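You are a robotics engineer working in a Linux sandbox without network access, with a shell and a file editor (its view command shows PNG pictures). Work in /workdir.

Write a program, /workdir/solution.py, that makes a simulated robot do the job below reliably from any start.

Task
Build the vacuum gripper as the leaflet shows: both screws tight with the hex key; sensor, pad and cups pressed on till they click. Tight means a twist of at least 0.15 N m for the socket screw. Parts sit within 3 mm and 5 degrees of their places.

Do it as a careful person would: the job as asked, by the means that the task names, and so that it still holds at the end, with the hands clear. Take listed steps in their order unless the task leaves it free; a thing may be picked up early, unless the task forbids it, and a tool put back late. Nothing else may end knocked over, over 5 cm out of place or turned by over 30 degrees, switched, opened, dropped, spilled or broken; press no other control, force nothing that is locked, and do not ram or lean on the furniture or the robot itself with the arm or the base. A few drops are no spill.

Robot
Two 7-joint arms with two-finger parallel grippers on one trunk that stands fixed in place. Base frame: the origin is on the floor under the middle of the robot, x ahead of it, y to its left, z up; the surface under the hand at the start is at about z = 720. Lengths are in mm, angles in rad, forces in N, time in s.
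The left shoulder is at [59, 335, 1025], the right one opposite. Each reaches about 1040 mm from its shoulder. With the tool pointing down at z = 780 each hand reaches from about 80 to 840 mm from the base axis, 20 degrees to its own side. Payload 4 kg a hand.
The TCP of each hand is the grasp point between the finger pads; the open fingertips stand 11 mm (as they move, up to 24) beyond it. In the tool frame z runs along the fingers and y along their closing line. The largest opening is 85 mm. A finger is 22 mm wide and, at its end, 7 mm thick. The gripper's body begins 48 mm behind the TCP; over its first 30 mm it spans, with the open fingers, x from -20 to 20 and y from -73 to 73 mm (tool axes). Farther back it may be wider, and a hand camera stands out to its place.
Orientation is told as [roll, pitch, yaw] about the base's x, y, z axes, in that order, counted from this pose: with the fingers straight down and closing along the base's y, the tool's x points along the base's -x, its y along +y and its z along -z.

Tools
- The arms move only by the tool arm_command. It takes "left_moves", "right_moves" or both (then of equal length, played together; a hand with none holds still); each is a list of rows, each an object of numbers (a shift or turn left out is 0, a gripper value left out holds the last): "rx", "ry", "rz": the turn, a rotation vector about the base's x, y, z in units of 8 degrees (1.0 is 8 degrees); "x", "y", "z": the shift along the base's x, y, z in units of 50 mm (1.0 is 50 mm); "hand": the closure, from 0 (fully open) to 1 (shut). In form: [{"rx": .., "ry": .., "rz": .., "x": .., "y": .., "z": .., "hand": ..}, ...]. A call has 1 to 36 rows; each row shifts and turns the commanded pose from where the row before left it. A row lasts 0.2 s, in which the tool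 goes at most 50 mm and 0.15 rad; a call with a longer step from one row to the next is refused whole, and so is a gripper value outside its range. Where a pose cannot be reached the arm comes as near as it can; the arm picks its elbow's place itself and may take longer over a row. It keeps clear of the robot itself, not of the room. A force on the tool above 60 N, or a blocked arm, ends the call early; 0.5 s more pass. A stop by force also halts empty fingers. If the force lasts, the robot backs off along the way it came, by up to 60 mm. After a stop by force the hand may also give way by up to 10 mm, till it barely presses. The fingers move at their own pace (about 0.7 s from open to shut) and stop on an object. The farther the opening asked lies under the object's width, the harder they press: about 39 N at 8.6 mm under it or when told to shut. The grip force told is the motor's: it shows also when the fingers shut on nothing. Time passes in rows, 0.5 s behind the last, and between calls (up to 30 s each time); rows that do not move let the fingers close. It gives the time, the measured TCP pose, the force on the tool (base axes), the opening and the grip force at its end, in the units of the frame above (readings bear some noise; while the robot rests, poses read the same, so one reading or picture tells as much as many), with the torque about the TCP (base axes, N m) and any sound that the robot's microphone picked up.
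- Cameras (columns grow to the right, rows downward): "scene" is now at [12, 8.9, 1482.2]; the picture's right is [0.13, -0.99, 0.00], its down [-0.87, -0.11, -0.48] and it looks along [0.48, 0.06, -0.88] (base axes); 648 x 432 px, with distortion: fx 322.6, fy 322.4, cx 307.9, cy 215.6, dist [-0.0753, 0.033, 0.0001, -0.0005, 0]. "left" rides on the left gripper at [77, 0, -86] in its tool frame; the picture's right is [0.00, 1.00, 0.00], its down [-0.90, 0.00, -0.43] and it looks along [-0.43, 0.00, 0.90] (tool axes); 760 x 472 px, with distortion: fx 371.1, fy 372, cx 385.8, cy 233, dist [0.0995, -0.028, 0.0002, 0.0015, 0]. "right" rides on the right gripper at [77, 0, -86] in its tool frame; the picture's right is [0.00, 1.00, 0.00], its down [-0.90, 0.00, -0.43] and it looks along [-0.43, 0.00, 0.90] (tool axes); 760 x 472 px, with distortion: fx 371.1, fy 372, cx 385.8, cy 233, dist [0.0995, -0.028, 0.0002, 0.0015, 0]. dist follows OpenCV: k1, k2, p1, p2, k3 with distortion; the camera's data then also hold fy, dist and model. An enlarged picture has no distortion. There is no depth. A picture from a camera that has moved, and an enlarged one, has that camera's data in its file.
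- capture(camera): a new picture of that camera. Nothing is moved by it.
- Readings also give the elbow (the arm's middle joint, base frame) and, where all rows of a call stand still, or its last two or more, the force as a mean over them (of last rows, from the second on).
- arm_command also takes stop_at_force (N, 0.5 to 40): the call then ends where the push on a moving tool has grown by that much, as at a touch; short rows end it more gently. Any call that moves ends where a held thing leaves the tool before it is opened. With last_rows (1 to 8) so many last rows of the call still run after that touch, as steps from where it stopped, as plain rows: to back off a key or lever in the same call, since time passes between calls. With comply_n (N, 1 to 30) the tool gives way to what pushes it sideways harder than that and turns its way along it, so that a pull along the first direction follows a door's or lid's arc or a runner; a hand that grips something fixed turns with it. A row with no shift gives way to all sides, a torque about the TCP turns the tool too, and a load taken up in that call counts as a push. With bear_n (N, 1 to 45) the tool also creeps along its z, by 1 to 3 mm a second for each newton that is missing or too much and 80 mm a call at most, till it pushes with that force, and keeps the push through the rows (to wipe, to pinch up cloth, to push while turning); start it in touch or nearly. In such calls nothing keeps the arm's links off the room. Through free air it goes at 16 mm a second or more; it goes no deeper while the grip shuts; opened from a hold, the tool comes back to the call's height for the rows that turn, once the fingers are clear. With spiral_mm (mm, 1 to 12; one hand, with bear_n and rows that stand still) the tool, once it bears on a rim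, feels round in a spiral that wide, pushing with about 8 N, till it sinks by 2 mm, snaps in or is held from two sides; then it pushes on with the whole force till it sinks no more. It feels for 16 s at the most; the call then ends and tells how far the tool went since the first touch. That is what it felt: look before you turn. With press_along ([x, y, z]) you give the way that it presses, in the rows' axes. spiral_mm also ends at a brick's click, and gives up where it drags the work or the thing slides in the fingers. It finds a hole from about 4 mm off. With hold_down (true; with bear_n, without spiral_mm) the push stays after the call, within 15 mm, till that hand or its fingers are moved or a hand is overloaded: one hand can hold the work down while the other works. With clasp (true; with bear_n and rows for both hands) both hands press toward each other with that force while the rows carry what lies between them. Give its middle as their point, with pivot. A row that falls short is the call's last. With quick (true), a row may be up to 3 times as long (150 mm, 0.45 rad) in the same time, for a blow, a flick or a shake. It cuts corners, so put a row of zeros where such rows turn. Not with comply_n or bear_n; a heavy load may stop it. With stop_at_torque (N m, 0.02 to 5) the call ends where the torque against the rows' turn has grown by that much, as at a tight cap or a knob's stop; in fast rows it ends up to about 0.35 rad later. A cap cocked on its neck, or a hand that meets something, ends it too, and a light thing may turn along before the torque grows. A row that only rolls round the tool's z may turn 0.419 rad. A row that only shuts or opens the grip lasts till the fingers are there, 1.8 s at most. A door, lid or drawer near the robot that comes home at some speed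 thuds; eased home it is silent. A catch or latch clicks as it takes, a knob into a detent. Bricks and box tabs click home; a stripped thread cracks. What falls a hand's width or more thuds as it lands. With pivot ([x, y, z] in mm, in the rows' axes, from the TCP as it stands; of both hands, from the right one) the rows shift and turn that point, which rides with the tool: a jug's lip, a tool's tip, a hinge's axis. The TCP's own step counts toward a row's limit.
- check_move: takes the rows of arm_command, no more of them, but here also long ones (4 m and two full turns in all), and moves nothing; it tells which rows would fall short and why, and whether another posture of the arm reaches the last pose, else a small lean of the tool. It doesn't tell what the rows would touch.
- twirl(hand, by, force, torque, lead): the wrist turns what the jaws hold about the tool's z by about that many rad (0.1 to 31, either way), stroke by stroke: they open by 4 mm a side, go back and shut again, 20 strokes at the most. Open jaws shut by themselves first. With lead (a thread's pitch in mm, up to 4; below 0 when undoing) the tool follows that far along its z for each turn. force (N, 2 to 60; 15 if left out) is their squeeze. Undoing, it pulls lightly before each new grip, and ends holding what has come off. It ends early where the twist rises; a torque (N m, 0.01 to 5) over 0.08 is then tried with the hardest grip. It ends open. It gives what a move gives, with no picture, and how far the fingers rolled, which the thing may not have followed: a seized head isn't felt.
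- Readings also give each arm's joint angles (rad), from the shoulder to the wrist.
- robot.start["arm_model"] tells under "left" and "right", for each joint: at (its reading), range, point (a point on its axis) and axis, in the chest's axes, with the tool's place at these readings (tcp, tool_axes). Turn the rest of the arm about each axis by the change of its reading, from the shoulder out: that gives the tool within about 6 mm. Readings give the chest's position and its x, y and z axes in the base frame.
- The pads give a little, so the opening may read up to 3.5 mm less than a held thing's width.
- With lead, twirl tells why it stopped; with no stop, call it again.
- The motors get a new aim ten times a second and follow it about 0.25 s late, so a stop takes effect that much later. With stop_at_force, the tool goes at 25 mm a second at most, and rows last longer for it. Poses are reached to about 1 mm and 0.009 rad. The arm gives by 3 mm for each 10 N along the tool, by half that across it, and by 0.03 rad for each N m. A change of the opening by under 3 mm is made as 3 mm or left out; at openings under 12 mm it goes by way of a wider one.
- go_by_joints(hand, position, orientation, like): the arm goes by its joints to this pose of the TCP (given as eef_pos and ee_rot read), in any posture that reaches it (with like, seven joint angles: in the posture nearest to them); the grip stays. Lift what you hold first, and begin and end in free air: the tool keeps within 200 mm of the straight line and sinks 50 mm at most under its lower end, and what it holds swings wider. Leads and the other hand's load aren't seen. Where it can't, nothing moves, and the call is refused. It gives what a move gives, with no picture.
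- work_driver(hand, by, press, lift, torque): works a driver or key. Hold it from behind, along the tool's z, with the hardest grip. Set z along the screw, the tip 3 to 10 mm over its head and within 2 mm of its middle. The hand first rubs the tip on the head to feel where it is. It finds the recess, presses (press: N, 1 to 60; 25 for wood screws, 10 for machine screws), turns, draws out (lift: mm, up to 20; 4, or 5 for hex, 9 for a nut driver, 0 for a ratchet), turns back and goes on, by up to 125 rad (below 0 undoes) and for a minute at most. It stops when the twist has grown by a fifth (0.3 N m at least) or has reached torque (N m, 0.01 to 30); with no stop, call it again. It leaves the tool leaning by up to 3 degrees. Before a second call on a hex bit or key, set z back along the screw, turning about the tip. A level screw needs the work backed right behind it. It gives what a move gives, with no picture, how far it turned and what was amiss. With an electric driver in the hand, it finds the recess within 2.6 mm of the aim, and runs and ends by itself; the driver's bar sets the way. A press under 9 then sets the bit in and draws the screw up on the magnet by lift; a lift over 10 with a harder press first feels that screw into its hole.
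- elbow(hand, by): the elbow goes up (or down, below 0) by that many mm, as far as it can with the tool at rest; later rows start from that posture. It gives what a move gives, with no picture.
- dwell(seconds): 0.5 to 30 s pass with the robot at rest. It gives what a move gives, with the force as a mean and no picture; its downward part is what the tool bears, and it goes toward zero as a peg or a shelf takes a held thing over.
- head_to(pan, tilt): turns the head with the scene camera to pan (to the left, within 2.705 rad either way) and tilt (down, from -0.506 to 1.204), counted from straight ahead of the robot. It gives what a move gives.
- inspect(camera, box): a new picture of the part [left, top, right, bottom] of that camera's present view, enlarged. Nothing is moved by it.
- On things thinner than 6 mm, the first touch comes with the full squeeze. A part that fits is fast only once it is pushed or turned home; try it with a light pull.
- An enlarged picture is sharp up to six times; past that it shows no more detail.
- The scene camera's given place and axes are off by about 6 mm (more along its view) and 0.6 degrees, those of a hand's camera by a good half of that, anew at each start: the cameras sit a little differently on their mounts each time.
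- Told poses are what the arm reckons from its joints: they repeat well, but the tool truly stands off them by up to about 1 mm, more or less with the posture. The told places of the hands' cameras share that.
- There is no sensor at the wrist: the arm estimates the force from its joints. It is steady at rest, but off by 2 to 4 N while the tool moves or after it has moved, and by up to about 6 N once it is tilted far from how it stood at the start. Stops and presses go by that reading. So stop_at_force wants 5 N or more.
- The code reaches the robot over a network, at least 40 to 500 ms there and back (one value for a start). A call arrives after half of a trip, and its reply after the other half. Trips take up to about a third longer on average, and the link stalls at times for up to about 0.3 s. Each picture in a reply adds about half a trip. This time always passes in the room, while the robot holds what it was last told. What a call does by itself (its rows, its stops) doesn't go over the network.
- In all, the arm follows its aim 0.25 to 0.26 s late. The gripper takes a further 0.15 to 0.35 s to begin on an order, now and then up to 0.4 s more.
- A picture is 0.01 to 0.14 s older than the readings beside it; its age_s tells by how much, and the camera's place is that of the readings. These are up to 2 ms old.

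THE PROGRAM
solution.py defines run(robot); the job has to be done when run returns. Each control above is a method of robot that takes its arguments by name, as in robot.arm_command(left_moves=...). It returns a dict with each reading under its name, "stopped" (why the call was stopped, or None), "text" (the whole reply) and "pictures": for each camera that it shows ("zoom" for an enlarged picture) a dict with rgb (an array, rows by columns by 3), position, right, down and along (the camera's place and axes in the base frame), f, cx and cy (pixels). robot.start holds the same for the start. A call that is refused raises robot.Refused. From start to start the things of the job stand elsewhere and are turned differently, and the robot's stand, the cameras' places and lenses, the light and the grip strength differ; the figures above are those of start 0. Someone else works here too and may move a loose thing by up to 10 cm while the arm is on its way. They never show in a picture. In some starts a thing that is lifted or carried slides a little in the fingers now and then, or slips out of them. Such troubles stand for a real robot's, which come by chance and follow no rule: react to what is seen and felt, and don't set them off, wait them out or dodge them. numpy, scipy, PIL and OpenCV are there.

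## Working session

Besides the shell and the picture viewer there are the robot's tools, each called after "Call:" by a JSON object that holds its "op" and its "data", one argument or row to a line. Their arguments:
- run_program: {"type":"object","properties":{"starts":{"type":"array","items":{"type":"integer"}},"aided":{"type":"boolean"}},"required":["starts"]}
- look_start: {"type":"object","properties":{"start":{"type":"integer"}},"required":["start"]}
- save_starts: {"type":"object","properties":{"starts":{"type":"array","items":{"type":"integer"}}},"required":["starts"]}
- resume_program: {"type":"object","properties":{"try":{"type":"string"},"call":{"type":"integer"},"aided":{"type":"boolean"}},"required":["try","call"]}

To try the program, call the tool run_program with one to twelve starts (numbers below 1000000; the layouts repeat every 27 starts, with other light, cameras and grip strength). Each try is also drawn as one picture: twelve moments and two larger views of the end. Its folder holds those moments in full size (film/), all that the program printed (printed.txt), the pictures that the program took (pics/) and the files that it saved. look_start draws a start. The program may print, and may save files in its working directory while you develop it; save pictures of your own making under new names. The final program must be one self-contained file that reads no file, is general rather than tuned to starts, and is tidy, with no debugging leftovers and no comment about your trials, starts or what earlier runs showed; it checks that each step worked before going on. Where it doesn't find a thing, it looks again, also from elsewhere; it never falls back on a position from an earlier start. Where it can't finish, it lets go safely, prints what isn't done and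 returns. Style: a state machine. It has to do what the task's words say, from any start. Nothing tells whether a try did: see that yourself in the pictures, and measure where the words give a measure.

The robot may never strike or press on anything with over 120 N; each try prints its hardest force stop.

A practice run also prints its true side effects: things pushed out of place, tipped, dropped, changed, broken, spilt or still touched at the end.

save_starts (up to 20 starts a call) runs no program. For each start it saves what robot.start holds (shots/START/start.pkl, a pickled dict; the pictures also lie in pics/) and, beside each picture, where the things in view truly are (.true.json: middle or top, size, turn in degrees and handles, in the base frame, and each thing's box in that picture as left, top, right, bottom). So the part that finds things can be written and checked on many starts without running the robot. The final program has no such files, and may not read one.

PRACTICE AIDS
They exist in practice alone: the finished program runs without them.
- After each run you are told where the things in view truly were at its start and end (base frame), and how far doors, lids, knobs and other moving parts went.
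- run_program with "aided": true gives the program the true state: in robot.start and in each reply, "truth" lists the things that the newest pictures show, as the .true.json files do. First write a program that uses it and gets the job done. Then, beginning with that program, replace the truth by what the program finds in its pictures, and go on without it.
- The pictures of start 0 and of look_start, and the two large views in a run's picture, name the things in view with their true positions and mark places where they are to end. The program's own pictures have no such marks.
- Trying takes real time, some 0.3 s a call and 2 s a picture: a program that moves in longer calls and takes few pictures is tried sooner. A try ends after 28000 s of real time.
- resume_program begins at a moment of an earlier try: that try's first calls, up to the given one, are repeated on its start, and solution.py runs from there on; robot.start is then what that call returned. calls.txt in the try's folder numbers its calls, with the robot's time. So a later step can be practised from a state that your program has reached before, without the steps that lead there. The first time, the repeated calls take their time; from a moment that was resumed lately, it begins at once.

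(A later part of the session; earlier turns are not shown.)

```bash
cd /workdir && ls && wc -l src/*.py
```

```text
KEEP
__pycache__
cal.pkl
cal0.pkl
dat.py
dev.py
gather.py
last.sh
layout_rough.pkl
leaf.pkl
lg
lib0.py
m1.py
m2.py
m3.py
meas.py
mkb.py
mont.py
pics
prog.py
ref.pkl
runs
shots
solution.py
src
start0
sub.py
t1.py
t10.py
t11.py
t12.py
t13.py
t14.pkl
t14.py
t15.py
t16.py
t17.py
t18.py
t2.py
t3.py
t4.py
t5.py
t6.py
t7.py
t8.py
t9.py
things.pkl
v
  164 src/a_geometry.py
   56 src/b_hand.py
  132 src/c_shapes.py
  182 src/d_arm.py
  116 src/e_view.py
  148 src/f_fit.py
  135 src/g_kinds.py
  144 src/h_bench.py
  264 src/i_plan.py
   43 src/j_seats.py
  358 src/k_hand.py
  317 src/l_job.py
 2059 total
dev.py (trace->log.txt, o*.jpg overlays, ck*.pkl checkpoints for resume; touch KEEP to save raw pictures) + prog.py (execs src); solution.py = thin wrapper while developing
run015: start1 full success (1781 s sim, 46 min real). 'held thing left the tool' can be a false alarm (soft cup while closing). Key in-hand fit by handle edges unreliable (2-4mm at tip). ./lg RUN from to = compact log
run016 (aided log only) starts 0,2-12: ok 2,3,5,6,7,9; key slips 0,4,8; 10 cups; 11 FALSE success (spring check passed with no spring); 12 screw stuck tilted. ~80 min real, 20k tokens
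```

```bash
cd /workdir && cat src/a_geometry.py src/b_hand.py src/c_shapes.py src/d_arm.py
```

```text
"""Assembles the vacuum gripper on its stand, in the order of the leaflet.

Lengths are in mm and angles in rad. The program is a state machine (class Job) on top of
  - models of the parts, the fixtures and the hand, made of boxes and cylinders,
  - vision, which fits these models to pictures from the hand cameras,
  - a planner, which chooses collision-free grips and turns parts over by regripping,
  - the arms' moves, with force stops wherever something may be touched.
"""
import contextlib
import itertools
from collections import namedtuple
from functools import lru_cache

import cv2
import numpy as np
from scipy.spatial.transform import Rotation

TABLE = 720.0
UP = np.array([0.0, 0.0, 1.0])
DOWNWARD = np.diag([-1.0, 1.0, -1.0])


# ---------------------------------------------------------------------------------------------
# Geometry
# ---------------------------------------------------------------------------------------------

def turn(vector):
    """Rotation matrix (or matrices) of a rotation vector."""
    vector = np.asarray(vector, float)
    return Rotation.from_rotvec(vector.reshape(-1, 3)).as_matrix().reshape(*vector.shape, 3)


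def unit(v):
    v = np.asarray(v, float)
    return v / np.maximum(np.linalg.norm(v, axis=-1, keepdims=True), 1e-9)


def angle(a, b):
    return np.arccos(np.clip((unit(a) * unit(b)).sum(-1), -1, 1))


def wrap(a):
    return (a + np.pi) % (2 * np.pi) - np.pi


def swing(a, b):
    """Rotation vector of the shortest turn that takes direction a to direction b."""
    axis = np.cross(a, b) + [1e-9, 0, 0]
    return unit(axis) * angle(a, b)[..., None]


def heading(a):
    return np.array([np.cos(a), np.sin(a), 0.0])


class Pose:
    """A place and an orientation."""

    def __init__(self, p=(0, 0, 0), R=np.eye(3)):
        self.p, self.R = np.array(p, float), R

    def __call__(self, points):
        return np.asarray(points, float) @ self.R.T + self.p

    def __matmul__(self, other):
        return Pose(self(other.p), self.R @ other.R)

    def __add__(self, shift):
        return Pose(self.p + shift, self.R)

    def local(self, points):
        return (np.asarray(points, float) - self.p) @ self.R

    def inverse(self):
        return Pose(-self.p @ self.R, self.R.T)

    @property
    def axis(self):
        return self.R[:, 2]

    @property
    def yaw(self):
        return np.arctan2(self.R[1, 0], self.R[0, 0])

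    @property
    def tilt(self):
        return float(angle(self.axis, UP))


class Solid:
    """A box or, if round, a cylinder about its own z."""

    def __init__(self, pose, half, round_=False):
        self.pose, self.half, self.round = pose, np.array(half, float), round_

    def moved(self, pose):
        return Solid(pose @ self.pose, self.half, self.round)

    def corners(self, grow=0.0):
        ring = RING[::3] if self.round else np.array([[1, 1, 0], [1, -1, 0], [-1, -1, 0], [-1, 1, 0]])
        return self.pose(np.vstack([ring + UP, ring - UP]) * (self.half + grow))

    def skin(self, step):
        """Points on the surface, at most step apart."""
        ticks = [np.linspace(-1, 1, int(np.ceil(2 * h / step)) + 1) for h in self.half]
        grid = np.stack(np.meshgrid(*ticks), -1).reshape(-1, 3)
        grid = grid[abs(grid).max(1) > 0.999]
        if self.round:
            grid[:, :2] = unit(grid[:, :2]) * abs(grid[:, :2]).max(1, keepdims=True)
        return self.pose(grid * self.half)


RING = np.array([heading(a) for a in np.arange(48) * np.pi / 24])


def box(x, y, z0, z1, hx, hy, yaw=0.0):
    return Solid(Pose((x, y, (z0 + z1) / 2), turn(UP * yaw)), (hx, hy, (z1 - z0) / 2))


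def post(x, y, z0, z1, r):
    return Solid(Pose((x, y, (z0 + z1) / 2)), (r, r, (z1 - z0) / 2), True)


class Obstacles:
    """A set of solids, arranged for distance queries."""

    def __init__(self, solids):
        self.p = np.array([s.pose.p for s in solids])
        self.R = np.array([s.pose.R for s in solids])
        self.half = np.array([s.half for s in solids])
        self.round = np.array([s.round for s in solids])
        reach = (abs(self.R) @ self.half[..., None])[..., 0]
        self.low, self.high = self.p - reach, self.p + reach
        sides = np.array([(x, y, z) for x in (-1, 1) for y in (-1, 1) for z in (-1, 1)], float)
        half = self.half * np.where(self.round[:, None], [0.71, 0.71, 1], 1)
        self.corners = ((sides * half[:, None]) @ self.R.transpose(0, 2, 1) + self.p[:, None]).reshape(-1, 3)

    def gap(self, points, most=12.0):
        """Least distance of the points from the solids (below 0 inside), up to most."""
        near = ((points.max(0) > self.low - most) & (points.min(0) < self.high + most)).all(1)
        if not near.any():
            return most
        local = (points[None] - self.p[near, None]) @ self.R[near]
        d = abs(local) - self.half[near, None]
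        rounds = self.round[near]
        d[rounds, :, 0] = np.hypot(local[rounds, :, 0], local[rounds, :, 1]) - self.half[near][rounds, :1]
        d[rounds, :, 1] = -1e3
        outside = np.maximum(d, 0)
        return min(most, float((np.sqrt((outside * outside).sum(2)) + np.minimum(d.max(2), 0)).min()))

    def hide(self, points, eye):
        """Which of the points the solids hide from the eye."""
        o = (points[None] - self.p[:, None]) @ self.R
        d = (eye - self.p[:, None]) @ self.R - o + 1e-9
        half = np.maximum(self.half[:, None] - 0.3, 0.01)
        t0, t1 = (-half - o) / d, (half - o) / d
        first, last = np.minimum(t0, t1).max(2), np.maximum(t0, t1).min(2)
        a, b = (d[..., :2] ** 2).sum(2), (o[..., :2] * d[..., :2]).sum(2)
        root = np.sqrt(np.maximum(b * b - a * ((o[..., :2] ** 2).sum(2) - half[..., 0] ** 2), 0))
        first = np.where(self.round[:, None], np.maximum(first, (-b - root) / a), first)
        last = np.where(self.round[:, None], np.minimum(last, (-b + root) / a), last)
        return ((last > np.maximum(first, 0)) & (first < 1)).any(0)


# ---------------------------------------------------------------------------------------------
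# The hand, in its tool frame
# ---------------------------------------------------------------------------------------------

STROKE = 85.0


def fingertip(width):
    """How far the fingertips stand beyond the TCP at this opening."""
    return np.sqrt(57.15 ** 2 - (width / 2 - 5.7) ** 2) - 32.7


def link(a, b, half_x, half_thick):
    """A bar of the finger linkage between two points (y, z)."""
    a, b = np.array([0, *a]), np.array([0, *b])
    R = turn([np.arctan2(a[1] - b[1], b[2] - a[2]), 0, 0])
    return Solid(Pose((a + b) / 2, R), (half_x, half_thick, np.linalg.norm(b - a) / 2))


@lru_cache(None)
def hand_solids(width):
    """The hand at this opening: the two finger pads first."""
    h, e, shut = width / 2, fingertip(width), 1 - width / STROKE
    crank = (62 - 7 * shut, -87 + 24 * shut)
    solids = [box(0, s * (h + 3.5), e - 37, e, 11, 3.5) for s in (1, -1)]
    for s in (1, -1):
        solids += [link((s * (h + 5), e - 24), (s * (h + 25), e - 51), 12, 5),
                   link((s * (h + 22), e - 47), (s * crank[0], crank[1]), 13, 7),
                   link((s * (h + 9), e - 40), (s * 13, -77), 19.5, 6)]
    camera = Solid(Pose((82, 0, -97), turn([0, -0.445, 0])), (22, 22, 13))
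    return solids + [camera, box(0, 0, -90, -60, 20, 62), box(0, 0, -150, -72, 37, 43),
                     box(52, 0, -185, -120, 42, 52), post(0, 0, -330, -150, 48)]


@lru_cache(None)
def hand_skin(width):
    """Points on the hand's surface, in three groups: finger pads, linkage, body."""
    solids = hand_solids(width)
    return [np.vstack([s.skin(step) for s in group])
            for group, step in ((solids[:2], 4.5), (solids[2:8], 9), (solids[8:], 22))]


@lru_cache(None)
def hand_body(width):
    return Obstacles(hand_solids(width))


def clearance(obstacles, tool, width, most=12.0):
    """The hand's distance from the obstacles at this tool pose and opening, up to most."""
    width = min(int(round(width)), int(STROKE))
    gap = min(obstacles.gap(tool(points), most) for points in hand_skin(width))
    corners = tool.local(obstacles.corners)
    corners = corners[(abs(corners - [30, 0, -150]) < np.array([80, 75, 180]) + most).all(1)]
    return min(gap, hand_body(width).gap(corners, most)) if len(corners) and gap > 0 else gap


# ---------------------------------------------------------------------------------------------
# The things. Each has its own frame: z is up once it is mounted, and starts at its underside.
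# ---------------------------------------------------------------------------------------------

def circle(x, y, z, r, count=None, sunk=0.0):
    """Points and tangents of a level circle; sunk is how far it lies under the face that it is seen through."""
    a = np.linspace(0, 2 * np.pi, count or int(np.clip(4 * r, 14, 48)), endpoint=False)
    c, s, o = np.cos(a), np.sin(a), 0 * a
    return np.stack([x + r * c, y + r * s, z + o, -s, c, o, sunk + o], 1)


def line(a, b, count=10):
    """Points and tangents of a straight edge."""
    a, b = np.array(a, float), np.array(b, float)
    t = (np.arange(count)[:, None] + 0.5) / count
    return np.hstack([a + t * (b - a), np.tile([*unit(b - a), 0], (count, 1))])


def rectangle(z, hx, hy, count=14):
    corners = [(hx, hy, z), (-hx, hy, z), (-hx, -hy, z), (hx, -hy, z)]
    return np.vstack([line(corners[i - 1], corners[i], count) for i in range(4)])


def silhouette(corners, eye):
    """Points and tangents of the outline of a convex body."""
    R = turn(swing(UP, corners.mean(0) - eye))
    seen = (corners - eye) @ R
    ring = corners[cv2.convexHull(np.float32(seen[:, :2] / seen[:, 2:]), returnPoints=False).ravel()]
    return [line(a, b, int(1 + np.linalg.norm(b - a) / 3)) for a, b in zip(ring, np.roll(ring, 1, 0))]


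def bevelled(solid, bevel):
    """The corners of a box with bevelled edges."""
    return np.vstack([Solid(solid.pose, solid.half - bevel * (1 - axis)).corners() for axis in np.eye(3)])


class Shape:
    """A thing's solids, its sharp edges, its round flanks as (x, y, r0, z0, r1, z1) and the corners of a convex part."""

    def __init__(self, solids, edges, flanks=(), coloured=None, opaque=None, convex=None):
        self.solids, self.edges, self.flanks, self.convex = solids, np.vstack(edges), flanks, convex
        self.coloured, self.opaque = coloured or solids, Obstacles(opaque or solids)
        self.height = max(s.corners()[:, 2].max() for s in solids)
        self.middle = UP * self.height / 2
        self.skin = np.vstack([s.skin(max(3.5, s.half.max() / 5)) for s in solids])
        self.core = np.vstack([Solid(s.pose, s.half * 0.8, s.round).skin(max(3.0, s.half.max() / 3)) for s in self.coloured])
        self.radius = max(np.linalg.norm(s.corners() - self.middle, axis=1).max() for s in solids)

    def outline(self, eye):
        """Points and tangents of the edges that are seen from the eye (given in the thing's frame)."""
        edges = [self.edges]
        for x, y, r0, z0, r1, z1 in self.flanks:
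            cos = (r0 + (r1 - r0) * (eye[2] - z0) / (z1 - z0)) / np.hypot(eye[0] - x, eye[1] - y)
            if abs(cos) < 1:
                for side in (1, -1):
                    out = heading(np.arctan2(eye[1] - y, eye[0] - x) + side * np.arccos(cos))
                    edges.append(line([x, y, z0] + r0 * out, [x, y, z1] + r1 * out, int(min(2 + (z1 - z0) / 2, 10))))
        edges = np.vstack(edges)
        edges = edges[~self.opaque.hide(edges[:, :3] + edges[:, 6:] * UP, eye)]
        return edges if self.convex is None else np.vstack([edges, *silhouette(self.convex, eye)])


def lathe(profile, rims, coloured=slice(None)):
    """A round thing from its profile and its sharp rims, both as (radius, z) from below."""
    flanks = [(0, 0, *a, *b) for a, b in zip(profile, profile[1:]) if b[1] > a[1]]
    solids = []
    for _, _, r0, z0, r1, z1 in flanks:
        ticks = np.linspace(0, 1, int(np.ceil(abs(r1 - r0) / 1.7)) + 1 + (r0 == r1))
        solids += [post(0, 0, z0 + a * (z1 - z0), z0 + b * (z1 - z0), r0 + (r1 - r0) * (a + b) / 2 - abs(r1 - r0) * (b - a) / 4)
                   for a, b in zip(ticks, ticks[1:])]
    return Shape(solids, [circle(0, 0, z, r, None, *sunk) for r, z, *sunk in rims], [f for f in flanks if f[5] - f[3] > 1.5], solids[coloured])


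CORNERS = [(1, 1), (1, -1), (-1, 1), (-1, -1)]
STEMS = [(50.0 * a, 50.0 * b) for a, b in CORNERS]
SCREW_HOLES = [(21.0, 0.0), (-21.0, 0.0)]
SENSOR_HOLE = (0.0, -53.0)


def flange_holes(z):
    return [circle(x, y, z, 4.5) for x, y in SCREW_HOLES] + [circle(0, 27, z, 3.5), circle(0, -27, z, 5)]


STAND = Shape(
    [box(0, 0, 0, 8, 50, 60), post(0, 0, 8, 29, 22), box(0, 0, 29, 45, 31, 38),
     post(0, 27, 45, 57, 3), post(0, -27, 45, 57, 4.5)],
    [rectangle(45, 31, 38), circle(0, 27, 57, 2), circle(0, -27, 57, 3.5)]
    + [circle(x, y, 45, 4.15, 20) for x, y in SCREW_HOLES] + [circle(40.7 * a, 50.6 * b, 9, 3.4) for a, b in CORNERS],
    [(0, 27, 3, 46, 3, 55), (0, -27, 4.5, 46, 4.5, 55)])

BRASSWORK = [post(0, 0, 8, 18, 9), post(0, 0, 18, 28, 5)] + [post(x, y, 7.6, 41, 4) for x, y in STEMS]

PLATE = Shape(
    [box(0, 0, 0, 8, 31, 38), post(*SENSOR_HOLE, 0, 8, 12), *BRASSWORK]
    + [solid for x, y in STEMS for solid in (box(0.72 * x, 0.72 * y, 0, 7.6, 20, 7.5, np.arctan2(y, x)),
                                             post(x, y, 0, 7.6, 11))],
    flange_holes(8) + [circle(*SENSOR_HOLE, 8, 6.2), circle(*SENSOR_HOLE, 8, 12), circle(0, 0, 28, 4),
                       line((31, -20, 8), (31, 20, 8)), line((-31, -20, 8), (-31, 20, 8)), line((-20, 38, 8), (20, 38, 8))]
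    + [circle(x, y, z, r, 18) for x, y in STEMS for z, r in ((41, 3), (7.5, 11))],
    [(0, 0, 9, 9, 9, 17), (0, 0, 5, 20, 5, 27)] + [(x, y, 4, 10, 4, 39) for x, y in STEMS], BRASSWORK)

GASKET = Shape([box(0, 0, 0, 4, 31, 38)], flange_holes(4) + [rectangle(4, 31, 38)])

HANDLE = box(0, 0, 86, 106, 35, 8)
KEY = Shape([HANDLE, post(0, 0, 0, 76, 3.3), post(0, 0, 76, 86, 6)], [circle(0, 0, 0, 3.2, 8)], [(0, 0, 3.2, 1, 3.2, 35), (0, 0, 3.2, 35, 3.2, 70)],
            [HANDLE], convex=bevelled(HANDLE, 4))

KEY_TIP = lathe([(3.2, 0), (3.2, 10)], [(3.2, 0)])
SCREW = lathe([(3, 0), (4, 1.3), (4, 22), (6.5, 22), (6.5, 30)], [(2.8, 0), (6.5, 22), (6.4, 29.8)])
SENSOR = lathe([(4.5, 0), (6, 1.5), (6, 12), (8, 12), (8, 34)], [(4.5, 0), (8, 12), (7.8, 33.7), (5.4, 34.2)], slice(2, 3))
PAD = lathe([(11, 0), (11, 11.5), (24, 18), (26, 18), (26, 27)], [(11, 0.3), (26, 18.3), (26, 26.5), (8.9, 27), (7.6, 27)])
COLLAR = lathe([(9, 0), (9, 10)], [(9, 0.4), (9, 9.6), (4.3, 0.8, -0.8), (4.3, 9.2, 0.8)])
CUP = lathe([(7.5, 0), (7.5, 9), (9.8, 11.4), (7.5, 14), (11, 18.7)],
            [(7.5, 0.4), (4.15, 0.8, -0.8), (9.8, 11.4), (11, 18.5), (4.85, 15.2, 3.5)])
SPRING = Shape([post(0, 0, 0, 16, 7)], [circle(0, 0, z, r, 30) for z in (1, 15) for r in (5.3, 6.8)],
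               [(0, 0, 6.8, 1, 6.8, 15)], opaque=[post(0, 0, 1, 15, 6.8)])

LEAFLET = Shape([box(0, 0, 0, 297, 0.3, 210)],
                [line((0, a, b), (0, c, d), 25) for a, b, c, d in
                 ((-210, 0, 210, 0), (210, 0, 210, 297), (210, 297, -210, 297), (-210, 297, -210, 0))])

PEGS = [(x, y) for x in (-75, -25, 25) for y in (-75, -25, 25, 75)] + [(80, 40)]
BASES = [box(0, 215, 0, 6, 110, 100), box(5, -200, 0, 6, 115, 70), box(-20, -375, 0, 6, 23, 75), STAND.solids[0]]
BOLTS = [post(b.pose.p[0] + i * (b.half[0] - inset), b.pose.p[1] + j * (b.half[1] - inset), 6, b.half[2] * 2 + 1.5, 3.5)
         for b, inset in zip(BASES, (6, 6, 6, 9.3)) for i, j in CORNERS]
FITTINGS = (BOLTS + [post(x, 215 + y, 6, 13.5, 3) for x, y in PEGS]
            + [box(x, y, 6, 14, 25, 4) for x in (45, -70) for y in (-185, -215)])
SOCKET = post(80, 175, 6, 20, 13)
RACK = box(-20, -375, 6, 36, 13, 60)
STAND_LABEL = box(-40, 0, 8, 8.1, 6.5, 36)
KEY_HOME = Pose((-20, -420, 3))

# ---------------------------------------------------------------------------------------------
# The arms
# ---------------------------------------------------------------------------------------------

UPPER_ARM, FOREARM, WRIST_TO_TCP = 420.8, 314.3, 309.5


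class Trouble(Exception):
    """A step did not work and is worth another try."""


class Slipped(Trouble):
    """The held thing seems to have left the fingers."""


def tool_turn(lean, yaw):
    """The tool's orientation: turned by yaw about the vertical, then leaned by a rotation vector."""
    return turn(lean) @ turn(np.multiply.outer(yaw, UP)) @ DOWNWARD


def lean_and_yaw(R):
    """The inverse of tool_turn."""
    lean = swing(-UP, R[..., 2])
    upright = turn(-lean) @ R @ DOWNWARD
    return lean, np.arctan2(upright[..., 1, 0], upright[..., 0, 0])


class Arm:
    """One arm with its gripper. Its natural yaw has the hand camera on the side far from the shoulder."""

    def __init__(self, robot, name):
        self.robot, self.name = robot, name
        self.side = 1 if name == "left" else -1
        self.shoulder = np.array([59.0, 335.0 * self.side, 1025.0])
        self.reply = robot.start
        self.sounds, self.at_rest = "", True

    def read(self, what):
        return self.reply[f"{self.name}_{what}"]

    @property
    def pose(self):
        return Pose(self.read("eef_pos"), Rotation.from_euler("xyz", self.read("ee_rot")).as_matrix() @ DOWNWARD)

    @property
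    def opening(self):
        return self.read("opening")

    @property
    def force(self):
        return np.array(self.read("wrist_force"))

    @property
    def parking(self):
        p = np.array([470.0, 340.0 * self.side, 1010.0])
        return Pose(p, self.leaning(p))

    def parked_other(self):
        """The room that the other hand takes up while it is parked."""
        x, y, z = self.parking.p
        return post(x + 20, -y, z - 30, z + 400, 110)

    def azimuth(self, p):
        return np.arctan2(p[..., 1] - self.shoulder[1], p[..., 0] - self.shoulder[0])

    def leaning(self, p, lean=0.0, twist=0.0):
        """The orientation at p that leans away from the shoulder, twisted from the natural yaw."""
        a = self.azimuth(p)
        return tool_turn(np.multiply.outer(-lean, heading(a + np.pi / 2)), a + np.pi + twist)

    def strain(self, p, R):
        """How awkward tool poses are with the elbow up; infinite where the arm cannot take them."""
        z = R[..., 2]
        span = p - WRIST_TO_TCP * z - self.shoulder
        reach = np.linalg.norm(span, axis=-1)
        out = unit(span)
        across = unit(np.cross(UP, out))
        cos = np.clip((UPPER_ARM ** 2 + reach ** 2 - FOREARM ** 2) / (2 * UPPER_ARM * reach), -1, 1)[..., None]
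        forearm = unit(span - UPPER_ARM * (cos * out + np.sqrt(1 - cos ** 2) * np.cross(out, across)))
        roll = abs(np.arctan2((z * across).sum(-1), (z * np.cross(across, forearm)).sum(-1)))
        bend = angle(z, forearm)
        spin = angle(R[..., 1], np.cross(z, forearm))
        twist = abs(wrap(lean_and_yaw(R)[1] - self.azimuth(p) - np.pi))
        excess = [(reach - 690) / 25, (420 - reach) / 40, (0.55 - bend) / 0.2, (bend - 1.75) / 0.15,
                  (spin - 1.7) / 0.5, roll / 1.3, twist / 2.2]
        able = ((reach > 345) & (reach < 731) & (bend > 0.25) & (bend < 1.97)
                & (roll < 1.9) & (spin < 2.55) & (twist < 2.55))
        return np.where(able, sum(np.maximum(e, 0) ** 2 for e in excess), np.inf)

    def within_reach(self, pose, reach=715.0):
        """The pose, drawn toward the shoulder if the arm would have to stretch for it."""
        span = pose.p - WRIST_TO_TCP * pose.axis - self.shoulder
        excess = np.hypot(*span[:2]) - np.sqrt(reach ** 2 - span[2] ** 2)
        return pose + -max(excess, 0) * unit(span * [1, 1, 0])

    def between(self, start, goal, step, twist_near=0.0):
        """Poses from start to goal, a row apart, on the side of the turn that the wrist allows."""
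        (lean0, yaw0), (lean1, yaw1) = lean_and_yaw(start.R), lean_and_yaw(goal.R)
        middle0, middle1 = self.azimuth(start.p) + np.pi + twist_near, self.azimuth(goal.p) + np.pi
        yaw0, yaw1 = middle0 + wrap(yaw0 - middle0), middle1 + wrap(yaw1 - middle1)
        turned = np.hypot(np.linalg.norm(lean1 - lean0), yaw1 - yaw0)
        n = int(np.ceil(max(1, np.linalg.norm(goal.p - start.p) / step, turned / 0.13)))
        return [Pose(start.p + t * (goal.p - start.p), tool_turn(lean0 + t * (lean1 - lean0), yaw0 + t * (yaw1 - yaw0)))
                for t in np.arange(1, n + 1) / n]

    def rows(self, legs):
        """Rows of arm_command for legs of (goal pose, mm per row), from where the tool stands."""
        rows, last, twist = [], self.pose, -self.side * self.read("joint angles")[6]
        for goal, step in legs:
            for pose in self.between(last, goal, step, twist):
                spin = Rotation.from_matrix(pose.R @ last.R.T).as_rotvec() / np.radians(8)
                values = [*(pose.p - last.p) / 50, *spin]
                rows.append(dict(zip(("x", "y", "z", "rx", "ry", "rz"), map(float, values))))
                last = pose
            twist = 0.0
        return rows

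    def call(self, tool, **arguments):
        self.reply = getattr(self.robot, tool)(**arguments)
        self.at_rest = tool == "dwell"
        self.sounds += "".join(line for line in self.reply["text"].split("\n") if line.startswith("heard"))
        if "left the tool" in (self.reply["stopped"] or ""):
            raise Slipped("the fingers have closed further on the part")
        return self.reply["stopped"]

    def play(self, rows, **options):
        """Plays the rows; tells why they were stopped, if they were."""
        for i in range(0, len(rows), 36):
            stopped = self.call("arm_command", **{self.name + "_moves": rows[i:i + 36]}, **options)
            if stopped:
                return stopped
        return None

    def rest(self):
        """Waits till the last move has died away."""
        if not self.at_rest:
            self.call("dwell", seconds=0.5)

    def off(self, goal):
        """The tool's distance from the goal, with a turn counted at a lever of 100 mm."""
        pose = self.pose
        return np.linalg.norm(pose.p - goal.p) + 100 * Rotation.from_matrix(pose.R @ goal.R.T).magnitude()

    def go(self, legs, width=None):
        """Moves through free air, and sets the opening on the way."""
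        rows = self.rows(legs)
        if width is not None:
            rows[0]["hand"] = float(np.clip(1 - width / STROKE, 0, 1))
        stopped = self.play(rows)
        goal = legs[-1][0]
        if not stopped and self.off(goal) > 8:
            stopped = self.play(self.rows([(goal, 25)]))
        if stopped or self.off(goal) > 12:
            raise Trouble(f"the {self.name} arm did not get to its goal ({stopped})")

    def settle(self, goal, tolerance=0.5):
        """Takes out what is left of the error after a move."""
        for gain in (1.0, 0.7, 0.7):
            pose = self.pose
            if np.linalg.norm(pose.p - goal.p) < tolerance and self.off(goal) < tolerance + 0.8:
                return
            self.play(self.rows([(Pose(pose.p + gain * (goal.p - pose.p), goal.R), 8)]) + [{}])

    def feel(self, goal, force=6.0, step=4.0):
        """Moves slowly to the goal or to a touch; tells how far it stayed short along the way."""
        way = unit(goal.p - self.pose.p)
        self.play(self.rows([(goal, step)]), stop_at_force=force)
        return float((goal.p - self.pose.p) @ way)

    def set_width(self, width):
        """Opens or shuts the fingers. A soft part that gives way in them is taken for one that has left."""
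        with contextlib.suppress(Slipped):
            self.play([{"hand": float(np.clip(1 - width / STROKE, 0, 1))}])

    def raise_elbow(self):
        """Brings the elbow back up if it has swung out to the side."""
        pose = self.pose
        across = unit(np.cross(UP, pose.p - WRIST_TO_TCP * pose.axis - self.shoulder))
        if abs((self.read("elbow") - self.shoulder) @ across) > 90:
            self.call("elbow", hand=self.name, by=200)
```

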